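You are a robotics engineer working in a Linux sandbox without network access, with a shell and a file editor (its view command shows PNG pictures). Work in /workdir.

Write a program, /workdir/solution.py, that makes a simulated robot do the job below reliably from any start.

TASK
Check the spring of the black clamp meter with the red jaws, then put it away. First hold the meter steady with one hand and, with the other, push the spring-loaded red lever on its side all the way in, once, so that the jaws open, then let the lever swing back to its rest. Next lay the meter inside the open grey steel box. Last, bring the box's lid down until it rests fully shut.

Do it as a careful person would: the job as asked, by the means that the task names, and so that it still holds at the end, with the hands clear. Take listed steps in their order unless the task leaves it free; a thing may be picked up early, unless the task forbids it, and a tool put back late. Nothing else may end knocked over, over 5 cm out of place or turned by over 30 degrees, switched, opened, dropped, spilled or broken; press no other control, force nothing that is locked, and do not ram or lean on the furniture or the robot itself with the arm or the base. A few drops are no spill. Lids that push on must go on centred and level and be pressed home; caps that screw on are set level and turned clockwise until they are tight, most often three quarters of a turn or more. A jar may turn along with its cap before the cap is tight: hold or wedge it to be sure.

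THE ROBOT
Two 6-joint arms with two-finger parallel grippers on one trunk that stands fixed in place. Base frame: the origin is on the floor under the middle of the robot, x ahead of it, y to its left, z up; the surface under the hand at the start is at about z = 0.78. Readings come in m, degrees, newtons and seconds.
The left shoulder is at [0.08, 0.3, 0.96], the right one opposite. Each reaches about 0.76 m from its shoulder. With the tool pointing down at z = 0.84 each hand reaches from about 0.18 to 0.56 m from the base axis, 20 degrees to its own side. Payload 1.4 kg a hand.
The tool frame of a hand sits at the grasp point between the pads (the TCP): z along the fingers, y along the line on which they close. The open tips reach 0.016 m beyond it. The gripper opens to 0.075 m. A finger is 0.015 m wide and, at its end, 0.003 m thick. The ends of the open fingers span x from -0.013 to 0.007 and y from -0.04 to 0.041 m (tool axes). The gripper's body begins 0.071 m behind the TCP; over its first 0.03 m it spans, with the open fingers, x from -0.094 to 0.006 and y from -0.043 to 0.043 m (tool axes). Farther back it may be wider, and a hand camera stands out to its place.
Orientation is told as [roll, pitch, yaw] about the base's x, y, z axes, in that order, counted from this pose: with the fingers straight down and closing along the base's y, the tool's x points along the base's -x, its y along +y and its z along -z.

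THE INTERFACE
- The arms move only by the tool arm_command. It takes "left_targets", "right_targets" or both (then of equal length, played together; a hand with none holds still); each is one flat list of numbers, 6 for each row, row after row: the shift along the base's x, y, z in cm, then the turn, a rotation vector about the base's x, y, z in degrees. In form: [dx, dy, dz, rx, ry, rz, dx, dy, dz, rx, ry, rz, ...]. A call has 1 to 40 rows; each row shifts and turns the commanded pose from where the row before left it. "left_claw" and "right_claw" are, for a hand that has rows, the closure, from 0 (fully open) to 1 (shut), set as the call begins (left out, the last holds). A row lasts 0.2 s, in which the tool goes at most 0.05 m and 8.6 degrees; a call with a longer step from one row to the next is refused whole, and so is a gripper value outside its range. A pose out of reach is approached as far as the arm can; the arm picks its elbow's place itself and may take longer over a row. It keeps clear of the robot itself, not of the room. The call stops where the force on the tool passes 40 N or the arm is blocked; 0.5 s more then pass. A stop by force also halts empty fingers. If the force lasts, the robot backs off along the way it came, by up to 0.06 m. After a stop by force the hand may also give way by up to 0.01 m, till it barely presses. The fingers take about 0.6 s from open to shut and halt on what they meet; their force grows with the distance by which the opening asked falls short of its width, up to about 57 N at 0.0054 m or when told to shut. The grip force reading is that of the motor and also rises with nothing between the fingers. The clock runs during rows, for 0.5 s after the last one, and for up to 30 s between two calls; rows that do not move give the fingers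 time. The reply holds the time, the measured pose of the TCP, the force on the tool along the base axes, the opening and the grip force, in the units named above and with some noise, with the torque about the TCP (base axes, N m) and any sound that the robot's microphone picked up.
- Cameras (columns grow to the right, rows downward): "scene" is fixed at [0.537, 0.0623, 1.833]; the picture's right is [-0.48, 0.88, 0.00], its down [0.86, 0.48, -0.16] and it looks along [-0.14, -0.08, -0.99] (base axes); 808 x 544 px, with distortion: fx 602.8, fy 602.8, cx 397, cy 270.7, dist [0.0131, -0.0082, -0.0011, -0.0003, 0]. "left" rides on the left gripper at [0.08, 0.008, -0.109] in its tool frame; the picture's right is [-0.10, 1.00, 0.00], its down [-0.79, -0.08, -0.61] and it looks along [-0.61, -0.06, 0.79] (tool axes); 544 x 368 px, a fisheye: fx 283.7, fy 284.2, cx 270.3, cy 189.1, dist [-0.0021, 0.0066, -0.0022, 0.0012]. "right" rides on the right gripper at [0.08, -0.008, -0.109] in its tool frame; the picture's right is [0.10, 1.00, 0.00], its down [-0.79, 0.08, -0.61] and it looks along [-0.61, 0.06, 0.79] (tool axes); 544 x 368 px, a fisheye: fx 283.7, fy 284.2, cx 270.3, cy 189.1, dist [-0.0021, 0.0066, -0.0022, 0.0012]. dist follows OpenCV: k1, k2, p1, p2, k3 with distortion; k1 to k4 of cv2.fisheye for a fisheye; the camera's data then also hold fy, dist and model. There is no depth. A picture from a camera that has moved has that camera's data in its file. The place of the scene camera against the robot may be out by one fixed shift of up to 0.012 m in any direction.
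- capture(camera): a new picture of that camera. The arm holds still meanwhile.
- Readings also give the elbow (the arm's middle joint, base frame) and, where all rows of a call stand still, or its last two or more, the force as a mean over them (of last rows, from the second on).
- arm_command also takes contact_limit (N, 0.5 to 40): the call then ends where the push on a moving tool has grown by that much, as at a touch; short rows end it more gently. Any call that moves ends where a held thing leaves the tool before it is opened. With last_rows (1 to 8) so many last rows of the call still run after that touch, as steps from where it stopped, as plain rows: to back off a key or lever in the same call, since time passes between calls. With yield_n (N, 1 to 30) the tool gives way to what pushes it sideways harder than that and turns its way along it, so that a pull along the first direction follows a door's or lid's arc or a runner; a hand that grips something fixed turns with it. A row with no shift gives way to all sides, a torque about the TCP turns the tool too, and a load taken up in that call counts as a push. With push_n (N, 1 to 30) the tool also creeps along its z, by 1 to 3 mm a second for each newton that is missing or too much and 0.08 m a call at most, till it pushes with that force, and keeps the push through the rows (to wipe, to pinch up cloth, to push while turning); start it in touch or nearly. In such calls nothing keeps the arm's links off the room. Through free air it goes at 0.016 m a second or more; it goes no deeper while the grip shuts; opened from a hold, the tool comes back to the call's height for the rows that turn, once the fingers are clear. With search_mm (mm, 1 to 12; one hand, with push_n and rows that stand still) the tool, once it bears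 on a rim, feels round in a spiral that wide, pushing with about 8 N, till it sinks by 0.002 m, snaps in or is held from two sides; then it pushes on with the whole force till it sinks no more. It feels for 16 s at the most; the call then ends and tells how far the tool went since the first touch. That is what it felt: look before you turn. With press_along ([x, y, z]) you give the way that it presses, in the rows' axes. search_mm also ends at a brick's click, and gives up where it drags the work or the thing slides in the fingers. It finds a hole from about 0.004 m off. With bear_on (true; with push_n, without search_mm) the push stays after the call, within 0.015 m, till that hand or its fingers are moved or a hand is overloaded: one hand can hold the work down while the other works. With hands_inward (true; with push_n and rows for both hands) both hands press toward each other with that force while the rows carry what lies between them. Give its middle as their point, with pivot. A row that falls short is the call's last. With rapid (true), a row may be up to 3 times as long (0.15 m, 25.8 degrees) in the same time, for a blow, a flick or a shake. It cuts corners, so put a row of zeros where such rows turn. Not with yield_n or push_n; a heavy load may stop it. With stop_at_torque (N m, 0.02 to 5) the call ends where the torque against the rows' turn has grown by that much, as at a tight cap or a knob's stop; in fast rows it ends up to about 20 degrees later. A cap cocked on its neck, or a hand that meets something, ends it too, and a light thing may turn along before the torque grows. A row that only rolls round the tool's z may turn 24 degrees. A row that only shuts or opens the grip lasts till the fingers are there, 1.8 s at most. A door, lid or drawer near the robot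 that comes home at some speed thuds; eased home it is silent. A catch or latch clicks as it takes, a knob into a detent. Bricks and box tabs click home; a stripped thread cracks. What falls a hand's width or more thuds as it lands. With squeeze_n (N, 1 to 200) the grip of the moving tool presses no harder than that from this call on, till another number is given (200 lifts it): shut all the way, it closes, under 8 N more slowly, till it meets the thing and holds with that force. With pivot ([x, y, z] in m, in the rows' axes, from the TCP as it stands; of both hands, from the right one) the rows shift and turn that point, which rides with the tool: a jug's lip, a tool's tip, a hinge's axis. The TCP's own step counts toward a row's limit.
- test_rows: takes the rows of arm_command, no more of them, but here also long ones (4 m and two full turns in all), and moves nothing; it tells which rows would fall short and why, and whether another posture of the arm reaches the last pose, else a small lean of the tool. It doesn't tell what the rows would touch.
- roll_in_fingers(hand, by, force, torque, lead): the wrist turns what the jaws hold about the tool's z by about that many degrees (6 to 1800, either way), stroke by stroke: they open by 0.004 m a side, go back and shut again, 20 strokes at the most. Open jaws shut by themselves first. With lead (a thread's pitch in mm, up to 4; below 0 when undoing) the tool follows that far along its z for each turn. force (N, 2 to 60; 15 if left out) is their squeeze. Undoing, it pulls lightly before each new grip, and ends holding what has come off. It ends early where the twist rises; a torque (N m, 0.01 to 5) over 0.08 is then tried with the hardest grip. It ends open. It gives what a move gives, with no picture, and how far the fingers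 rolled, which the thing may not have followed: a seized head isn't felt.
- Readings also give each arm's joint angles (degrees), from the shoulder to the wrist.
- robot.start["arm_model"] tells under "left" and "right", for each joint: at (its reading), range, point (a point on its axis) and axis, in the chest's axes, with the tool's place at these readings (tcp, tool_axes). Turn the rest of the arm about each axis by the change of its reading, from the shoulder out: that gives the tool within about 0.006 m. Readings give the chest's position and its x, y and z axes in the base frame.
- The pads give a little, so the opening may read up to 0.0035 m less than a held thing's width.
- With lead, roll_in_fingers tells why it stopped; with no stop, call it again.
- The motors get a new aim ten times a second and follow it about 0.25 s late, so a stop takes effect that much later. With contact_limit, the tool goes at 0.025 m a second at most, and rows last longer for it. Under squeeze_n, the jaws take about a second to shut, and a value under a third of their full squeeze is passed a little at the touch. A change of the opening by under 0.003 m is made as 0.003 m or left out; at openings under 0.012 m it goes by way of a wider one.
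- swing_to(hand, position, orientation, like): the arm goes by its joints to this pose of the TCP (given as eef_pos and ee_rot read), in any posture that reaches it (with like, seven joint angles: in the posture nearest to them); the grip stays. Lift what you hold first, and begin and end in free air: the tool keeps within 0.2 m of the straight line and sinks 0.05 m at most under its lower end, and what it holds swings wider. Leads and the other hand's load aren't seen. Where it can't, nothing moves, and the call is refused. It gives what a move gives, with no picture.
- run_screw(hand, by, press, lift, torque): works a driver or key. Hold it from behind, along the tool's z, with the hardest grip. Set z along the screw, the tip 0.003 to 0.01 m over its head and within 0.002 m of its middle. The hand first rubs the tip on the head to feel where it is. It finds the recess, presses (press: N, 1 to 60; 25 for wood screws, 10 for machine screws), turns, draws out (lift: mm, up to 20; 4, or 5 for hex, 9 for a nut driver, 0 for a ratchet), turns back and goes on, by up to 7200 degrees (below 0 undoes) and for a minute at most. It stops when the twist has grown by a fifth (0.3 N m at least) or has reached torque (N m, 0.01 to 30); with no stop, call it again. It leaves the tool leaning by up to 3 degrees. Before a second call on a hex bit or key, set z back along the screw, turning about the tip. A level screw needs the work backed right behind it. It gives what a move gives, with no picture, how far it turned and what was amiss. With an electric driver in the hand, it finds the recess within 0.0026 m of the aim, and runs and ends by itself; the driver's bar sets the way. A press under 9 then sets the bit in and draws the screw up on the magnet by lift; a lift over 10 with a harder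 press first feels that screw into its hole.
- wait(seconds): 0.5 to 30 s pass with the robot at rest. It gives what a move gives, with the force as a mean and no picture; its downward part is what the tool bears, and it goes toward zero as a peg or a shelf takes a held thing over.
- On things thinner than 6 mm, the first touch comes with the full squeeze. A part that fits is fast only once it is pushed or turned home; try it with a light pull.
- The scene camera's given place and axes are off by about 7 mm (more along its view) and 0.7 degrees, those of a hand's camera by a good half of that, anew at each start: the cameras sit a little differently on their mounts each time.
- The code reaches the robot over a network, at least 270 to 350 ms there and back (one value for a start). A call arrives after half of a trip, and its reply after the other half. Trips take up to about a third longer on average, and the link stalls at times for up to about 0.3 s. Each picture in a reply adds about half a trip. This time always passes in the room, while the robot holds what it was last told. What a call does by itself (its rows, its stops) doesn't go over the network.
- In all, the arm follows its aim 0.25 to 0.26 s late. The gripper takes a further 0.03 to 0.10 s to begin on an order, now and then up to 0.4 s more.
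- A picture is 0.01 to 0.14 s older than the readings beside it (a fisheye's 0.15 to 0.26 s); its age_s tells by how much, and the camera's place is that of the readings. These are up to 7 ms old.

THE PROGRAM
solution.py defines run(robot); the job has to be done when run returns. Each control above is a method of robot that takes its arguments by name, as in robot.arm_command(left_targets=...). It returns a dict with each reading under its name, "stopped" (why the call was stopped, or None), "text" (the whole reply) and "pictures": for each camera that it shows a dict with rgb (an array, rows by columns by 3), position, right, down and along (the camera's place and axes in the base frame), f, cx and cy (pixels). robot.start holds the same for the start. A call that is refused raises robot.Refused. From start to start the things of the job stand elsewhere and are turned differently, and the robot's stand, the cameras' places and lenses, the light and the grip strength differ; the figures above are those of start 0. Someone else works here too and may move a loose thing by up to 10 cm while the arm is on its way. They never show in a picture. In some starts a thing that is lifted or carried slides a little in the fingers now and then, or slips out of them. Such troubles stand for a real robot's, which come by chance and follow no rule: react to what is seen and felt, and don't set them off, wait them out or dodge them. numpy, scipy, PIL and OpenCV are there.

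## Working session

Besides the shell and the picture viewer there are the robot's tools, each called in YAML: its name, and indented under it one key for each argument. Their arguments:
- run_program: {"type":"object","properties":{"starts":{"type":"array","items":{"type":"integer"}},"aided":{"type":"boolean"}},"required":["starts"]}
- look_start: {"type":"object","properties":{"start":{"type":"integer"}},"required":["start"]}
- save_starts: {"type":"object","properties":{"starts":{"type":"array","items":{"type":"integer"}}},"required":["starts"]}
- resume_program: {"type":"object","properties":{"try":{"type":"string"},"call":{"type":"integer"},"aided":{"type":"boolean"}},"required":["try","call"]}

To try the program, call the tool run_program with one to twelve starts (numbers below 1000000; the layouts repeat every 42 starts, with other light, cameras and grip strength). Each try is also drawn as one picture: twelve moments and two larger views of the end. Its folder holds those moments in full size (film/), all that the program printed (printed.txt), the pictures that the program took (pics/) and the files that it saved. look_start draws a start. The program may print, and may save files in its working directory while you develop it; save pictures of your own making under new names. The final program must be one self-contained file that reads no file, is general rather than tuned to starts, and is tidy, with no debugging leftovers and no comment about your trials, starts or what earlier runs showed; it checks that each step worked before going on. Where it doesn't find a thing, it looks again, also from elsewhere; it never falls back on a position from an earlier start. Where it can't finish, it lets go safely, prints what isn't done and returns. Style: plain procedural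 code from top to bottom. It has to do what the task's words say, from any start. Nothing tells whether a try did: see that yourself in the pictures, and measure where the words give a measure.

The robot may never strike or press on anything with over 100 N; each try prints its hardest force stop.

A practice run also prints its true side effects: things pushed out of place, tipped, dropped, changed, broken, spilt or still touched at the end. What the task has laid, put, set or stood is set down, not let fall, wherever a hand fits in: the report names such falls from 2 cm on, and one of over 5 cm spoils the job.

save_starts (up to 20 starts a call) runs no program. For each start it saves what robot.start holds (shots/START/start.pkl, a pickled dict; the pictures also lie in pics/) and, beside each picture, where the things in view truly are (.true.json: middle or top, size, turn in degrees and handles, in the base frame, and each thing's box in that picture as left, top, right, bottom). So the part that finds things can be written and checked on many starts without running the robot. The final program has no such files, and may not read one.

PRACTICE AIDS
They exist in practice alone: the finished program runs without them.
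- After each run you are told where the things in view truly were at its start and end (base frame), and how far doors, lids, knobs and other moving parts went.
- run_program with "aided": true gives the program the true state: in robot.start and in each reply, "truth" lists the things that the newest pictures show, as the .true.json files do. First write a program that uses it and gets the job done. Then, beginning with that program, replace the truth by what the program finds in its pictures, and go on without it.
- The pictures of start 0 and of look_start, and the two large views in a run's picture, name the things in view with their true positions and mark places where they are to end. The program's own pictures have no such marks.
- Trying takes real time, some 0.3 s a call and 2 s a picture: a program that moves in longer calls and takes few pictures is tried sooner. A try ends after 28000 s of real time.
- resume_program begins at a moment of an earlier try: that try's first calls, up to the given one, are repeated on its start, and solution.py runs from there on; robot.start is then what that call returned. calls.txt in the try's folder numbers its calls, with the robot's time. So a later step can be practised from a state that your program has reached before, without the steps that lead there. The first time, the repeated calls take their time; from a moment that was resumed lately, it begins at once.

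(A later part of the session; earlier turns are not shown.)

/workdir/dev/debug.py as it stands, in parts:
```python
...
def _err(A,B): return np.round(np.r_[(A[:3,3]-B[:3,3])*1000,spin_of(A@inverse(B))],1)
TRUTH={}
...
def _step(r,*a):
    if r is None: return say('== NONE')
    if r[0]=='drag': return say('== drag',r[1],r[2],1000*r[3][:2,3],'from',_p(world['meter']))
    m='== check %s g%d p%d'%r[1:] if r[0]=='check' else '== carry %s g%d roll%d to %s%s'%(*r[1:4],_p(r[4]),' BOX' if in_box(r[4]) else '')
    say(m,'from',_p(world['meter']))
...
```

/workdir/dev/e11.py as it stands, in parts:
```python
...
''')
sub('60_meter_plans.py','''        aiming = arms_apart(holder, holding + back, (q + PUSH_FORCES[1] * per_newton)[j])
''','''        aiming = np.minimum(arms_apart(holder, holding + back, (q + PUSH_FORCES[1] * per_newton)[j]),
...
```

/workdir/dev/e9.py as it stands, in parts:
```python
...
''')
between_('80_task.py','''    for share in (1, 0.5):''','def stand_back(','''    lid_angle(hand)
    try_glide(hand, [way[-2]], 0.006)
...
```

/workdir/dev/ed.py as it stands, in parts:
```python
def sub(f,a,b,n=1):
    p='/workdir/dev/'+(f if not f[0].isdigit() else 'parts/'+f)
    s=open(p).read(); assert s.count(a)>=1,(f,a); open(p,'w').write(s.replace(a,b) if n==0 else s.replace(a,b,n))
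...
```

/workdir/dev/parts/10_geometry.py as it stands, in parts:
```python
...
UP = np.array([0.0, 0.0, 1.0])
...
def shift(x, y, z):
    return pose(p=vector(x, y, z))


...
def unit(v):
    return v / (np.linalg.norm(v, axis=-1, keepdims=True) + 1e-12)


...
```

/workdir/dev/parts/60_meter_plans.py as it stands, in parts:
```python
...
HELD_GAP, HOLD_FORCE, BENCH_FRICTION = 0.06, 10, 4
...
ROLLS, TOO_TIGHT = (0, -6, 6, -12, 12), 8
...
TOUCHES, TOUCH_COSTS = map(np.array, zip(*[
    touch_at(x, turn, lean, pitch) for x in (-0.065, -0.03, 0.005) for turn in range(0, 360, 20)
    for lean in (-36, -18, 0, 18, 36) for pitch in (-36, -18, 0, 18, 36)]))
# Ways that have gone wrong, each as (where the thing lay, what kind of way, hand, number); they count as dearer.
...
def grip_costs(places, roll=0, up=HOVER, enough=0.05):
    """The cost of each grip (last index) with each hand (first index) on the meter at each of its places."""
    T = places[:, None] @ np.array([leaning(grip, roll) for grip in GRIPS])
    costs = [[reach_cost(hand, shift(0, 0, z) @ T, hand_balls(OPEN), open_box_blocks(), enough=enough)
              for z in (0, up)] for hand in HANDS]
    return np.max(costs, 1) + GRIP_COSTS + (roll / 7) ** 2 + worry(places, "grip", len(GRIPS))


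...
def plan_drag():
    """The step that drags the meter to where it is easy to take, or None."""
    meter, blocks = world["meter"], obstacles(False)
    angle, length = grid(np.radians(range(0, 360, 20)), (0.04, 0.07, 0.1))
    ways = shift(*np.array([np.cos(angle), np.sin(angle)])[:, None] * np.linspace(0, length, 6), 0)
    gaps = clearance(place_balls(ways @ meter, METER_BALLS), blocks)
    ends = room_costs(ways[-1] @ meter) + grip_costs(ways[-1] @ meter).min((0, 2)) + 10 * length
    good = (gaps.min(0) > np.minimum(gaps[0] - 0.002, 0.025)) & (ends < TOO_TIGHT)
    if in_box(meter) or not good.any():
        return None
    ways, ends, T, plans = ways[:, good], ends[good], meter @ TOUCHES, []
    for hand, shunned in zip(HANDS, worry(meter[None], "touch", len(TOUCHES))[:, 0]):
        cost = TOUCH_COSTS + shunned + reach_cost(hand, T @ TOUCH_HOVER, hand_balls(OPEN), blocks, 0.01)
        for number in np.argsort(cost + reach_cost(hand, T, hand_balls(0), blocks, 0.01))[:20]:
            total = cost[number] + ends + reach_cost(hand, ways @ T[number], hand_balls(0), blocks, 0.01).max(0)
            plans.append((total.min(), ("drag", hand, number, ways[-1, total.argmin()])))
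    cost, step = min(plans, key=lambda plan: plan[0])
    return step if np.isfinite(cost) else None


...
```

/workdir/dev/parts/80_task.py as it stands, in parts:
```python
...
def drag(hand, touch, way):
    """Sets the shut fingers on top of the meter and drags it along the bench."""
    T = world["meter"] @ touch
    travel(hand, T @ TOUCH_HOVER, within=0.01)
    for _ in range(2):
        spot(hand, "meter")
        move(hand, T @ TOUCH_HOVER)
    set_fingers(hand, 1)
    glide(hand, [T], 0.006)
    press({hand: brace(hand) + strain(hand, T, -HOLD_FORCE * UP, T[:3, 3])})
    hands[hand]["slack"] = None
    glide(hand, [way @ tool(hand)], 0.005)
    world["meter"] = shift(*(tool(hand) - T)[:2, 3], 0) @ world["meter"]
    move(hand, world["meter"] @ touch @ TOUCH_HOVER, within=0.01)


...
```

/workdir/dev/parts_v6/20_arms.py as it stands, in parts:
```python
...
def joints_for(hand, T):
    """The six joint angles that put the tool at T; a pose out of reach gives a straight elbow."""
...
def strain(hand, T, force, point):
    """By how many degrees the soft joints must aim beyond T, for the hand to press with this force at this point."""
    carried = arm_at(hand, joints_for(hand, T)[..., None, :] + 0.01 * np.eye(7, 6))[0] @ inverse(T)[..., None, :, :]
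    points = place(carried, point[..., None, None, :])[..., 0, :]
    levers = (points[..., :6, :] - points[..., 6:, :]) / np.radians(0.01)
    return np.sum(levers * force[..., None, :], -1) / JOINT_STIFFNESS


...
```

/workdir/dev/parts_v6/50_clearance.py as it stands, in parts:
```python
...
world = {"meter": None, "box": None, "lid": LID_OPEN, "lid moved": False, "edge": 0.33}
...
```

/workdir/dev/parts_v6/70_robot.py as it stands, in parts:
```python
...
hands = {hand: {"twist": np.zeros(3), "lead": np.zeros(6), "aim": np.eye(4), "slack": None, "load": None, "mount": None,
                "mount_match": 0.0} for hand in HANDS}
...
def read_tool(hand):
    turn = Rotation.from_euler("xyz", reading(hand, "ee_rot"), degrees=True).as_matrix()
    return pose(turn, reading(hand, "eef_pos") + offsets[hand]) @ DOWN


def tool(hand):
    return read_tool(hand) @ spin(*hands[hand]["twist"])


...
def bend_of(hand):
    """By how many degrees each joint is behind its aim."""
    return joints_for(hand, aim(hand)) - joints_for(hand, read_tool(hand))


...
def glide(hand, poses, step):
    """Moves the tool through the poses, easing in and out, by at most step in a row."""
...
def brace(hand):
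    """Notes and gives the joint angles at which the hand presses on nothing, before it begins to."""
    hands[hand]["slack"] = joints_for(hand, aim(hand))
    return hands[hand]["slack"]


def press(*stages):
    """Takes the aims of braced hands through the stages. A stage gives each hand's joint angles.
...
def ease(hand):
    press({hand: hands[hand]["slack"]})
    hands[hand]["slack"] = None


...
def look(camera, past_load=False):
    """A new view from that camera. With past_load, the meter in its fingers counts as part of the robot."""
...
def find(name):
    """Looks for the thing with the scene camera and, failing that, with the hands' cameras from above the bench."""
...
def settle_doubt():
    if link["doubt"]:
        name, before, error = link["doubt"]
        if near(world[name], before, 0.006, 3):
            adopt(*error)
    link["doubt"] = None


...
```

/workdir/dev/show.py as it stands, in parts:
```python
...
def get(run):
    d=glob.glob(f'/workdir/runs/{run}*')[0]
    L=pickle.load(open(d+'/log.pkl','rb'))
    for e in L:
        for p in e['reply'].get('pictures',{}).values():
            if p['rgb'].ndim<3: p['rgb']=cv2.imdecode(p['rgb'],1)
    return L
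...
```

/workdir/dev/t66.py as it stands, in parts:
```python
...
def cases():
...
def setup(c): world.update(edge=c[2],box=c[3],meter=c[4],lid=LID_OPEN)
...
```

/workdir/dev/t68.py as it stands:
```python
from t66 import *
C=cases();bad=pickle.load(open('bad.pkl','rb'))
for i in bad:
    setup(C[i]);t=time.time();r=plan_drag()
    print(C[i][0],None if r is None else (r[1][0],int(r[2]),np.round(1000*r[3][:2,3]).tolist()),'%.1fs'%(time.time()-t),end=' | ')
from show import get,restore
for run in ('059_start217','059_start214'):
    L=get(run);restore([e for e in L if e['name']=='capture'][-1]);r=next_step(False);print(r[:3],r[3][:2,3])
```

```bash
cd /workdir/dev; for s in 214 217; do grep -A24 '== drag' ../runs/060_start$s/trace.txt | grep -v 'fit' | cut -c1-130; grep '==\|!!' ../runs/060_start$s/trace.txt; done;  grep -B14 'no free way' ../runs/060_start214/trace.txt | head -18| cut -c1-130
```

```text
== carry right g0 roll0 to (476 -175 795 y105) from (513 -133 795 y139)
  !! spot the meter is not where it was
  !! next_move the meter is not where it was
== carry right g6 roll-6 to (436 -125 795 y105) from (462 -71 795 y136)
== carry right g17 roll0 to (396 -100 795 y15) from (437 -127 795 y106)
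== check left g12 p34 from (386 -104 795 y14)
== carry left g17 roll0 to (534 128 799 y-14) BOX from (386 -97 795 y15)
  !! next_move the left hand has no free way
== carry left g15 roll0 to (534 128 799 y-14) BOX from (388 -99 795 y16)
== lid ('left', 4, 12)
== drag right 1037 [-12.2 -68.9] from (451 -162 795 y-176)
6 t18 r 18  [ 447.4 -163.6  872.5] F [-6.1 -1.3 -1. ] gap 75.0 
7 cap right lever -0.0 lid 105.0 M (453 -177 795 y-176) 0 B (534 22 780 y-69) 0
  adopt right offset [-4.4 11.   2.1] twist [ 2.6  0.3 -2.3] mount 0.95
8 t21 r 3  [ 449.4 -172.   867. ] F [ 6.1  1.2 -0.7] gap 75.0 
9 cap right lever -0.0 lid 105.0 M (453 -177 795 y-176) 0 B (534 22 780 y-69) 0
  adopt right offset [-5.9 14.1  0.7] twist [ 3.1  0.1 -2.5] mount 0.95
10 t23 r 2  [ 451.3 -177.1  868.6] F [ 3.6  1.7 -0.7] gap 75.0 
11 t24 r 1  [ 451.  -176.9  869.1] F [-0.7 -0.4 -1. ] gap 0.0 
12 t27 r 10  [ 453.6 -175.6  829.3] F [-0.7  0.1  1.7] gap 0.0 
13 t28 r 2  [ 452.5 -176.3  825.5] F [-0.6  0.1 12.1] gap 0.0 
14 t32 r 17  [ 444.6 -230.4  826.1] F [3.5 3.8 6.9] gap 0.0 
15 t35 r 6  [ 427.7 -250.8  844.6] F [ 0.9 -1.2 -2.4] gap 0.0 
16 t37 r 6  [ 446.6 -231.9  871.1] F [ 6.6  0.3 -1.6] gap 0.0 
17 t41 r 16  [ 238.1 -551.3  947.7] F [ 3.5 -3.5  1.9] gap 0.0 
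18 t43 r 1  [ 237.7 -551.6  947.6] F [ 2.4 -0.3  0.4] gap 74.7 
19 cap scene lever -0.0 lid 105.0 M (436 -236 795 y-167) 0 B (534 22 780 y-69) 0
  survey missing [] edge 0.300 (444 -216 795 y-176) (528 33 780 y-69)
20 cap scene lever -0.0 lid 105.0 M (436 -236 795 y-167) 0 B (534 22 780 y-69) 0
  survey missing [] edge 0.300 (434 -220 795 y-167) (528 33 780 y-69)
== carry right g6 roll0 to (360 -200 795 y150) from (434 -220 795 y-167)
== drag right 1037 [-12.2 -68.9] from (451 -162 795 y-176)
== carry right g6 roll0 to (360 -200 795 y150) from (434 -220 795 y-167)
== check right g9 p39 from (360 -195 795 y151)
== carry right g6 roll0 to (380 -125 795 y-75) from (359 -198 795 y152)
== carry left g17 roll0 to (528 33 799 y-69) BOX from (391 -134 795 y-75)
== lid ('left', 7, 12)
  load [-52.5   0.7   5.2] tilt 0.3
124 t241 l 4  [ 336.6 -124.3  813.9] F [-1.7  1.7 -3.8] gap 59.7 
125 t243 l 3  [ 339.6 -129.1  824.5] F [ 2.3 -1.9 -4.9] gap 59.7 
126 cap left lever -0.0 lid 105.0 M (391 -100 812 y14) 1 B (542 118 780 y166) 0
  fit 126 meter 0.87/145 a0.0 mv16 n1
  load [-52.4   0.7   5.1] tilt 1.0
127 t246 l 1  [ 342.2 -130.6  828.4] F [ 4.9 -6.8 -4.3] gap 59.7 
128 cap left lever -0.0 lid 105.0 M (392 -102 816 y15) 0 B (542 118 780 y166) 0
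  fit 128 meter 0.87/145 a0.0 mv17 n1
  load [-52.4   0.6   5.1] tilt 0.1
129 t248 l 4  [ 339.3 -128.3  816.4] F [ 0.5 -0.5 -3.9] gap 59.7 
130 t251 l 7  [ 343.1 -133.8  811.7] F [-2.3  5.3  0.1] gap 59.7 
131 t252 l 1  [ 345.4 -136.4  812.2] F [-1.3  2.5  0.4] gap 74.8 
132 t254 l 8  [ 346.9 -137.9  874.1] F [-1.8  1.7 -2.6] gap 74.8 
  !! next_move the left hand has no free way
```

```bash
cd /workdir/dev; cat > e1.py <<'E'
from ed import *
sub('80_task.py','''    press({hand: brace(hand) + strain(hand, T, -HOLD_FORCE * UP, T[:3, 3])})
    hands[hand]["slack"] = None
    glide(hand, [way @ tool(hand)], 0.005)
''','''    bend = bend_of(hand)
    press({hand: brace(hand) + strain(hand, T, -HOLD_FORCE * UP, T[:3, 3])})
    glide(hand, [way @ tool(hand)], 0.005)
    hands[hand]["slack"] = joints_for(hand, read_tool(hand)) + bend
    ease(hand)
''')
E
python e1.py; cat > exp21.py <<'E'

_count=[0]
def next_move():
    global TOUCH_COSTS
    find("box");find("meter");settle_doubt()
    if _count[0]>=5: return False
    _count[0]+=1
    rng=np.random.default_rng(int(world['box'][0,3]*1e5)+_count[0])
    TOUCH_COSTS=8*rng.random(len(TOUCHES))+5*(TOUCHES[:,2,2]<-0.82)
    step=plan_drag()
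    if step is None: print('none');return True
    _,hand,n,way=step;before=TRUTH['meter']
    x,turn,lean,pitch=np.unravel_index(n,(3,18,5,5))
    try: drag(hand,TOUCHES[n],way)
    finally:
        look("scene")
        print(hand[0],x,20*turn,18*lean-36,18*pitch-36,1000*way[:2,3],_err(TRUTH['meter'],before)[[0,1,2,5]],TRUTH['tilt'])
    return True
E
python build.py exp21.py debug.py
```

```text
(no output)
```

run_program:
  starts: [20,38,17,28]
  aided: true

```text
start 20: the program ran to its end; ended at 174 s after 85 calls; force stops 0; side effects: none; picture: runs/061_start20/film.png
truly, at the start (base frame, m): clamp meter middle [0.349, -0.186, 0.795], turned -108.0 degrees; clamp meter jaw lever middle [0.31, -0.221, 0.795], turned to -0.0 degrees (shut 0.0, open 24.0); cash box top [0.471, 0.078, 0.784], turned -174.0 degrees; cash box lid middle [0.485, -0.051, 0.914], turned to 105.0 degrees (shut 0.0, open 105.0); cash box middle [0.471, 0.078, 0.806], turned -174.0 degrees; bit case latch middle [0.642, -0.411, 0.825], turned to -0.0 degrees (shut 0.0, open 100.0); inner red case latch middle [0.691, 0.426, 0.864], turned to 0.0 degrees (shut 0.0, open 110.0); bit case lid middle [0.764, -0.397, 0.835], turned to -0.0 degrees (shut 0.0, open 100.0); wooden bit case middle [0.76, -0.398, 0.804], turned -83.0 degrees; grinding point middle [0.813, -0.28, 0.813], turned -84.0 degrees; grinding point middle [0.815, -0.298, 0.813], turned -83.0 degrees; grinding point middle [0.818, -0.316, 0.813], turned -83.0 degrees; grinding point middle [0.82, -0.334, 0.813], turned -83.0 degrees; grinding point middle [0.824, -0.371, 0.813], turned -83.0 degrees
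truly, at the end (base frame, m): clamp meter middle [0.366, -0.264, 0.795], turned -110.0 degrees; clamp meter jaw lever middle [0.326, -0.298, 0.795], turned to -0.0 degrees (shut 0.0, open 24.0); cash box top [0.471, 0.078, 0.784], turned -174.0 degrees; cash box lid middle [0.485, -0.051, 0.914], turned to 105.0 degrees (shut 0.0, open 105.0)
truly, parts that move: clamp meter jaw lever turns from 0 (shut) to 24 (open) degrees: -0 at the start, -0 to -0 on the way, -0 at the end; cash box lid turns from 0 (shut) to 105 (open) degrees: 105 at the start, 105 to 105 on the way, 105 at the end; bit case latch turns from 0 (shut) to 100 (open) degrees: -0 at the start, -0 to -0 on the way, -0 at the end; inner red case latch turns from 0 (shut) to 110 (open) degrees: 0 at the start, 0 to 0 on the way, 0 at the end; bit case lid turns from 0 (shut) to 100 (open) degrees: -0 at the start, -0 to -0 on the way, -0 at the end
r 2 200 -18 -36 [ 35.  -60.6] [ 16. -41.   0.   1.] 0
r 0 140 -36 -36 [  6.9 -39.4] [0. 0. 0. 0.] 0
r 2 20 0 36 [  6.9 -39.4] [ -3. -21.   0.   0.] 0
r 0 100 -36 0 [ 20.  -34.6] [  4. -16.   0.  -3.] 0
r 1 60 -36 36 [  6.9 -39.4] [0. 0. 0. 0.] 0
Not done: pushing the lever all the way in; seeing the lever swing back; laying the meter in the box; shutting the lid

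start 38: the program ran to its end; ended at 157 s after 84 calls; force stops 0; side effects: none; picture: runs/061_start38/film.png
truly, at the start (base frame, m): clamp meter middle [0.468, -0.286, 0.795], turned -84.0 degrees; clamp meter jaw lever middle [0.446, -0.334, 0.795], turned to -0.0 degrees (shut 0.0, open 24.0); cash box top [0.53, -0.002, 0.784], turned -179.0 degrees; cash box lid middle [0.532, -0.132, 0.914], turned to 105.0 degrees (shut 0.0, open 105.0); cash box middle [0.53, -0.002, 0.806], turned -179.0 degrees; bit case latch middle [0.692, -0.461, 0.825], turned to -0.0 degrees (shut 0.0, open 100.0); inner red case latch middle [0.741, 0.376, 0.864], turned to 0.0 degrees (shut 0.0, open 110.0); bit case lid middle [0.814, -0.447, 0.835], turned to -0.0 degrees (shut 0.0, open 100.0); wooden bit case middle [0.81, -0.448, 0.804], turned -83.0 degrees
truly, at the end (base frame, m): clamp meter middle [0.451, -0.33, 0.795], turned -87.0 degrees; clamp meter jaw lever middle [0.427, -0.377, 0.795], turned to -0.0 degrees (shut 0.0, open 24.0); cash box top [0.53, -0.002, 0.784], turned -179.0 degrees; cash box lid middle [0.532, -0.132, 0.914], turned to 105.0 degrees (shut 0.0, open 105.0)
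truly, parts that move: clamp meter jaw lever turns from 0 (shut) to 24 (open) degrees: -0 at the start, -0 to -0 on the way, -0 at the end; cash box lid turns from 0 (shut) to 105 (open) degrees: 105 at the start, 105 to 105 on the way, 105 at the end; bit case latch turns from 0 (shut) to 100 (open) degrees: -0 at the start, -0 to -0 on the way, -0 at the end; inner red case latch turns from 0 (shut) to 110 (open) degrees: 0 at the start, 0 to 0 on the way, 0 at the end; bit case lid turns from 0 (shut) to 100 (open) degrees: -0 at the start, -0 to -0 on the way, -0 at the end
r 0 40 -36 36 [ -6.9 -39.4] [ 0.  0.  0. -1.] 0
r 1 340 -36 36 [ -6.9 -39.4] [0. 0. 0. 0.] 0
r 2 0 -36 0 [ -6.9 -39.4] [ -3. -15.   0.   0.] 0
r 1 20 -36 0 [  6.9 -39.4] [  2. -10.   0.  -1.] 0
r 1 40 -36 18 [-20.  -34.6] [-16. -19.   0.  -1.] 0
Not done: pushing the lever all the way in; seeing the lever swing back; laying the meter in the box; shutting the lid

start 17: the program ran to its end; ended at 187 s after 90 calls; force stops 0; side effects: none; picture: runs/061_start17/film.png
truly, at the start (base frame, m): clamp meter middle [0.541, -0.233, 0.795], turned -170.0 degrees; clamp meter jaw lever middle [0.491, -0.215, 0.795], turned to -0.0 degrees (shut 0.0, open 24.0); cash box top [0.576, 0.144, 0.784], turned 30.0 degrees; cash box lid middle [0.511, 0.257, 0.914], turned to 105.0 degrees (shut 0.0, open 105.0); cash box middle [0.576, 0.144, 0.806], turned 30.0 degrees; bit case latch middle [0.792, -0.461, 0.825], turned to -0.0 degrees (shut 0.0, open 100.0)
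truly, at the end (base frame, m): clamp meter middle [0.522, -0.25, 0.795], turned -176.0 degrees; clamp meter jaw lever middle [0.474, -0.227, 0.795], turned to -0.0 degrees (shut 0.0, open 24.0); cash box top [0.576, 0.144, 0.784], turned 30.0 degrees; cash box lid middle [0.511, 0.257, 0.914], turned to 105.0 degrees (shut 0.0, open 105.0)
truly, parts that move: clamp meter jaw lever turns from 0 (shut) to 24 (open) degrees: -0 at the start, -0 to -0 on the way, -0 at the end; cash box lid turns from 0 (shut) to 105 (open) degrees: 105 at the start, 105 to 105 on the way, 105 at the end; bit case latch turns from 0 (shut) to 100 (open) degrees: -0 at the start, -0 to -0 on the way, -0 at the end; bit case lid turns from 0 (shut) to 100 (open) degrees: -0 at the start, -0 to -0 on the way, -0 at the end
r 2 280 36 -18 [-20.  -34.6] [-13. -16.   0.   2.] 0
r 0 200 -18 -36 [ -6.9 -39.4] [ -5. -13.   0.  -4.] 0
r 1 180 -18 -36 [-6.9 39.4] [ 3. 22.  0.  1.] 0
r 1 120 -36 -36 [ -6.9 -39.4] [0. 0. 0. 0.] 0
r 0 180 -18 -36 [ -6.9 -39.4] [ -4. -10.   0.  -5.] 0
Not done: pushing the lever all the way in; seeing the lever swing back; laying the meter in the box; shutting the lid

start 28: the program ran to its end; ended at 180 s after 89 calls; force stops 0; side effects: none; picture: runs/061_start28/film.png
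truly, at the start (base frame, m): clamp meter middle [0.531, -0.108, 0.795], turned -11.0 degrees; clamp meter jaw lever middle [0.571, -0.142, 0.795], turned to -0.0 degrees (shut 0.0, open 24.0); cash box top [0.615, 0.133, 0.784], turned 109.0 degrees; cash box lid middle [0.492, 0.09, 0.914], turned to 105.0 degrees (shut 0.0, open 105.0); cash box middle [0.615, 0.133, 0.806], turned 109.0 degrees; bit case latch middle [0.742, -0.411, 0.825], turned to -0.0 degrees (shut 0.0, open 100.0); inner red case latch middle [0.791, 0.426, 0.864], turned to 0.0 degrees (shut 0.0, open 110.0)
truly, at the end (base frame, m): clamp meter middle [0.524, -0.127, 0.795], turned -16.0 degrees; clamp meter jaw lever middle [0.561, -0.164, 0.795], turned to -0.0 degrees (shut 0.0, open 24.0); cash box top [0.615, 0.133, 0.784], turned 109.0 degrees; cash box lid middle [0.492, 0.09, 0.914], turned to 105.0 degrees (shut 0.0, open 105.0)
truly, parts that move: clamp meter jaw lever turns from 0 (shut) to 24 (open) degrees: -0 at the start, -0 to -0 on the way, -0 at the end; cash box lid turns from 0 (shut) to 105 (open) degrees: 105 at the start, 105 to 105 on the way, 105 at the end; bit case latch turns from 0 (shut) to 100 (open) degrees: -0 at the start, -0 to -0 on the way, -0 at the end; inner red case latch turns from 0 (shut) to 110 (open) degrees: 0 at the start, 0 to 0 on the way, 0 at the end; bit case lid turns from 0 (shut) to 100 (open) degrees: -0 at the start, -0 to -0 on the way, -0 at the end
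r 2 320 -36 -36 [ -6.9 -39.4] [0. 0. 0. 0.] 0
r 2 320 -36 -36 [ -6.9 -39.4] [1. 0. 0. 0.] 0
r 2 340 -36 0 [ -6.9 -39.4] [ -8. -19.   0.  -4.] 0
r 2 320 -36 -36 [  6.9 -39.4] [0. 0. 0. 0.] 0
r 0 320 -36 36 [  6.9 -39.4] [ 0.  0.  0. -1.] 0
Not done: pushing the lever all the way in; seeing the lever swing back; laying the meter in the box; shutting the lid
```

```bash
cd /workdir/dev; head -40 ../runs/061_start28/trace.txt | grep -v 'fit\|cap\|surv' | cut -c1-110 | tail -17; python - <<'E'
from show import *
for s in (20,38,17,28):
    L=get('061_start%d'%s)
    for i,e in enumerate(L):
        if e['name']=='arm_command' and e['kw'].get('right_claw')==1:
            P=lambda k:np.array(L[i+k]['reply']['right_eef_pos'])*1000
            F=lambda k:np.array(L[i+k]['reply']['right_force'])
            print(s,'dz press %.1f'%(P(2)-P(1))[2],'Fz %.1f'%F(2)[2],'drag',np.round(P(3)-P(2)),F(3),'ease',np.round(P(4)-P(3)))
E
```

```text
3 t9 l 14  [238.5 553.  945.7] F [3.3 3.5 2. ] gap 74.9 
4 t14 r 17  [ 237.7 -553.8  947.1] F [ 2.9 -3.   2.1] gap 74.9 
7 t21 r 22  [ 486.7 -111.9  851.7] F [-1.2 -1.6  1.7] gap 74.9 
  adopt right offset [-3.6 -4.9 -1.7] twist [ 0.7 -0.  -0.4] mount 0.99
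9 t23 r 3  [ 494.3 -103.8  855.7] F [-2.9 -3.2  0.9] gap 74.9 
10 t24 r 1  [ 491.9 -105.4  853.5] F [ 3.7  2.1 -0.9] gap 74.9 
  adopt right offset [-3.  -6.  -2.4] twist [ 0.9 -0.  -0.3] mount 0.99
12 t26 r 1  [ 490.9 -106.2  852.5] F [3.4 1.3 0.6] gap 0.0 
13 t28 r 10  [ 526.  -107.   828.6] F [-1.9  2.2  0.6] gap 0.0 
14 t30 r 5  [ 527.4 -106.2  825.2] F [1.2 0.4 8.9] gap 0.0 
15 t33 r 11  [ 520.2 -140.8  825.1] F [2.3 2.6 6.6] gap 0.0 
16 t36 r 7  [ 522.8 -140.5  828.2] F [-3.5 -0.4  1.9] gap 0.0 
17 t38 r 6  [ 488.1 -137.1  847.4] F [ 2.   0.6 -1.7] gap 0.0 
19 t41 r 9  [ 489.2 -137.1  946.9] F [ 1.8  1.3 -2.8] gap 0.0 
20 t46 r 19  [ 238.2 -554.   947.4] F [ 0.2  2.6 -1.3] gap 0.0 
21 t48 r 1  [ 238.7 -553.7  947.2] F [-0.5 -0.3 -0.5] gap 74.9 
24 t55 r 22  [ 492.4 -107.6  855.5] F [-0.5  0.5  1.5] gap 74.9 
20 dz press -1.8 Fz 9.1 drag [ 20. -48.  -0.] [-5.5  3.2  6.3] ease [-2.  2.  2.]
20 dz press -2.3 Fz 11.8 drag [ -2. -32.   0.] [-2.8  3.1  7. ] ease [-1.  3.  2.]
20 dz press -2.1 Fz 10.9 drag [ -1. -28.   0.] [-1.2  4.6  7.5] ease [-1.  4.  2.]
20 dz press -2.0 Fz 12.0 drag [  8. -22.   1.] [-2.8  3.8  6.9] ease [-1.  2.  2.]
20 dz press -14.6 Fz 5.8 drag [  6. -39.   0.] [-2.7  4.1  5. ] ease [0. 2. 1.]
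38 dz press -12.7 Fz 5.7 drag [-10. -36.  -2.] [-6.3  3.6  5.5] ease [0. 3. 3.]
38 dz press -15.2 Fz 5.5 drag [-12. -34.  -1.] [0.1 1.6 5.6] ease [1. 2. 2.]
38 dz press -3.2 Fz 13.3 drag [ -7. -22.  -0.] [-2.4  5.  10. ] ease [1. 4. 3.]
38 dz press -2.9 Fz 12.0 drag [  1. -18.  -1.] [-3.   5.4  9.4] ease [0. 5. 3.]
38 dz press -3.1 Fz 11.4 drag [-17. -26.  -0.] [2.4 3.  7.1] ease [1. 3. 2.]
17 dz press -2.1 Fz 13.5 drag [-15. -20.  -1.] [4.8 1.9 5.6] ease [3. 2. 2.]
17 dz press -1.9 Fz 10.4 drag [ -4. -21.  -0.] [3.6 2.5 8.9] ease [1. 5. 2.]
17 dz press -2.4 Fz 11.1 drag [ 2. 25. -0.] [ 2.2 -3.2  9.4] ease [ 2. -0.  1.]
17 dz press -2.9 Fz 10.9 drag [ -5. -32.   0.] [3.4 2.1 5.1] ease [2. 1. 2.]
17 dz press -2.3 Fz 11.4 drag [ -4. -20.   0.] [3.5 3.9 7.3] ease [2. 3. 2.]
28 dz press -3.4 Fz 8.9 drag [ -7. -35.  -0.] [2.3 2.6 6.6] ease [3. 0. 3.]
28 dz press -3.1 Fz 11.2 drag [ -6. -34.  -0.] [3.5 2.2 5.7] ease [ 3. -0.  3.]
28 dz press -3.0 Fz 11.2 drag [ -8. -26.  -0.] [2.8 3.1 7. ] ease [1. 4. 2.]
28 dz press -3.2 Fz 9.2 drag [  6. -30.   0.] [1.9 1.4 6.1] ease [3. 1. 3.]
28 dz press -19.0 Fz 7.5 drag [ -3. -43. -19.] [-4.1  1.6  0.7] ease [ 1.  1. -0.]
```

```bash
cd /workdir/dev; cat > e1.py <<'E'
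from ed import *
sub('60_meter_plans.py','''for pitch in (-36, -18, 0, 18, 36)]))''','''for pitch in (-36, -18, 0, 18, 36) if np.hypot(lean, pitch) < 42]))''')
sub('80_task.py','''    """Sets the shut fingers on top of the meter and drags it along the bench."""''','''    """Sets the shut fingers on top of the meter and drags it along the bench. The soft arm has to aim farther."""''')
sub('80_task.py','''    glide(hand, [way @ tool(hand)], 0.005)''','''    glide(hand, [shift(*way + 0.02 * unit(way)) @ tool(hand)], 0.005)''')
sub('60_meter_plans.py','ways[-1, total.argmin()]','ways[-1, total.argmin(), :3, 3]')
sub('debug.py','1000*r[3][:2,3]','1000*r[3][:2]')
E
python e1.py; awk 'length>120' parts/*; sed -i 's/r\[3\]\[:2,3\]/r[3][:2]/g' t68.py; python t68.py | tr '|' '\n' | grep -c None; python build.py debug.py
cat > t69.py <<'E'
from t66 import *
C=cases();T=[]
for c in C:
    setup(c);T.append(np.min([grip_costs(c[4][None],r) for r in ROLLS]))
T=np.array(T);rest=np.array([c[1]=='rest' for c in C])
for lim in (4,6,8,10,1e9): print(lim,(T[rest]>lim).mean(),(T[~rest]>lim).mean())
n=0
for c,t in zip(C,T):
    if t>8:
        setup(c);n+=plan_drag() is None
print('no drag',n)
E
python t69.py
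```

```text
0
4 0.021367521367521368 0.03076923076923077
6 0.01282051282051282 0.02435897435897436
8 0.004273504273504274 0.022435897435897436
10 0.0 0.022435897435897436
1000000000.0 0.0 0.022435897435897436
no drag 0
```

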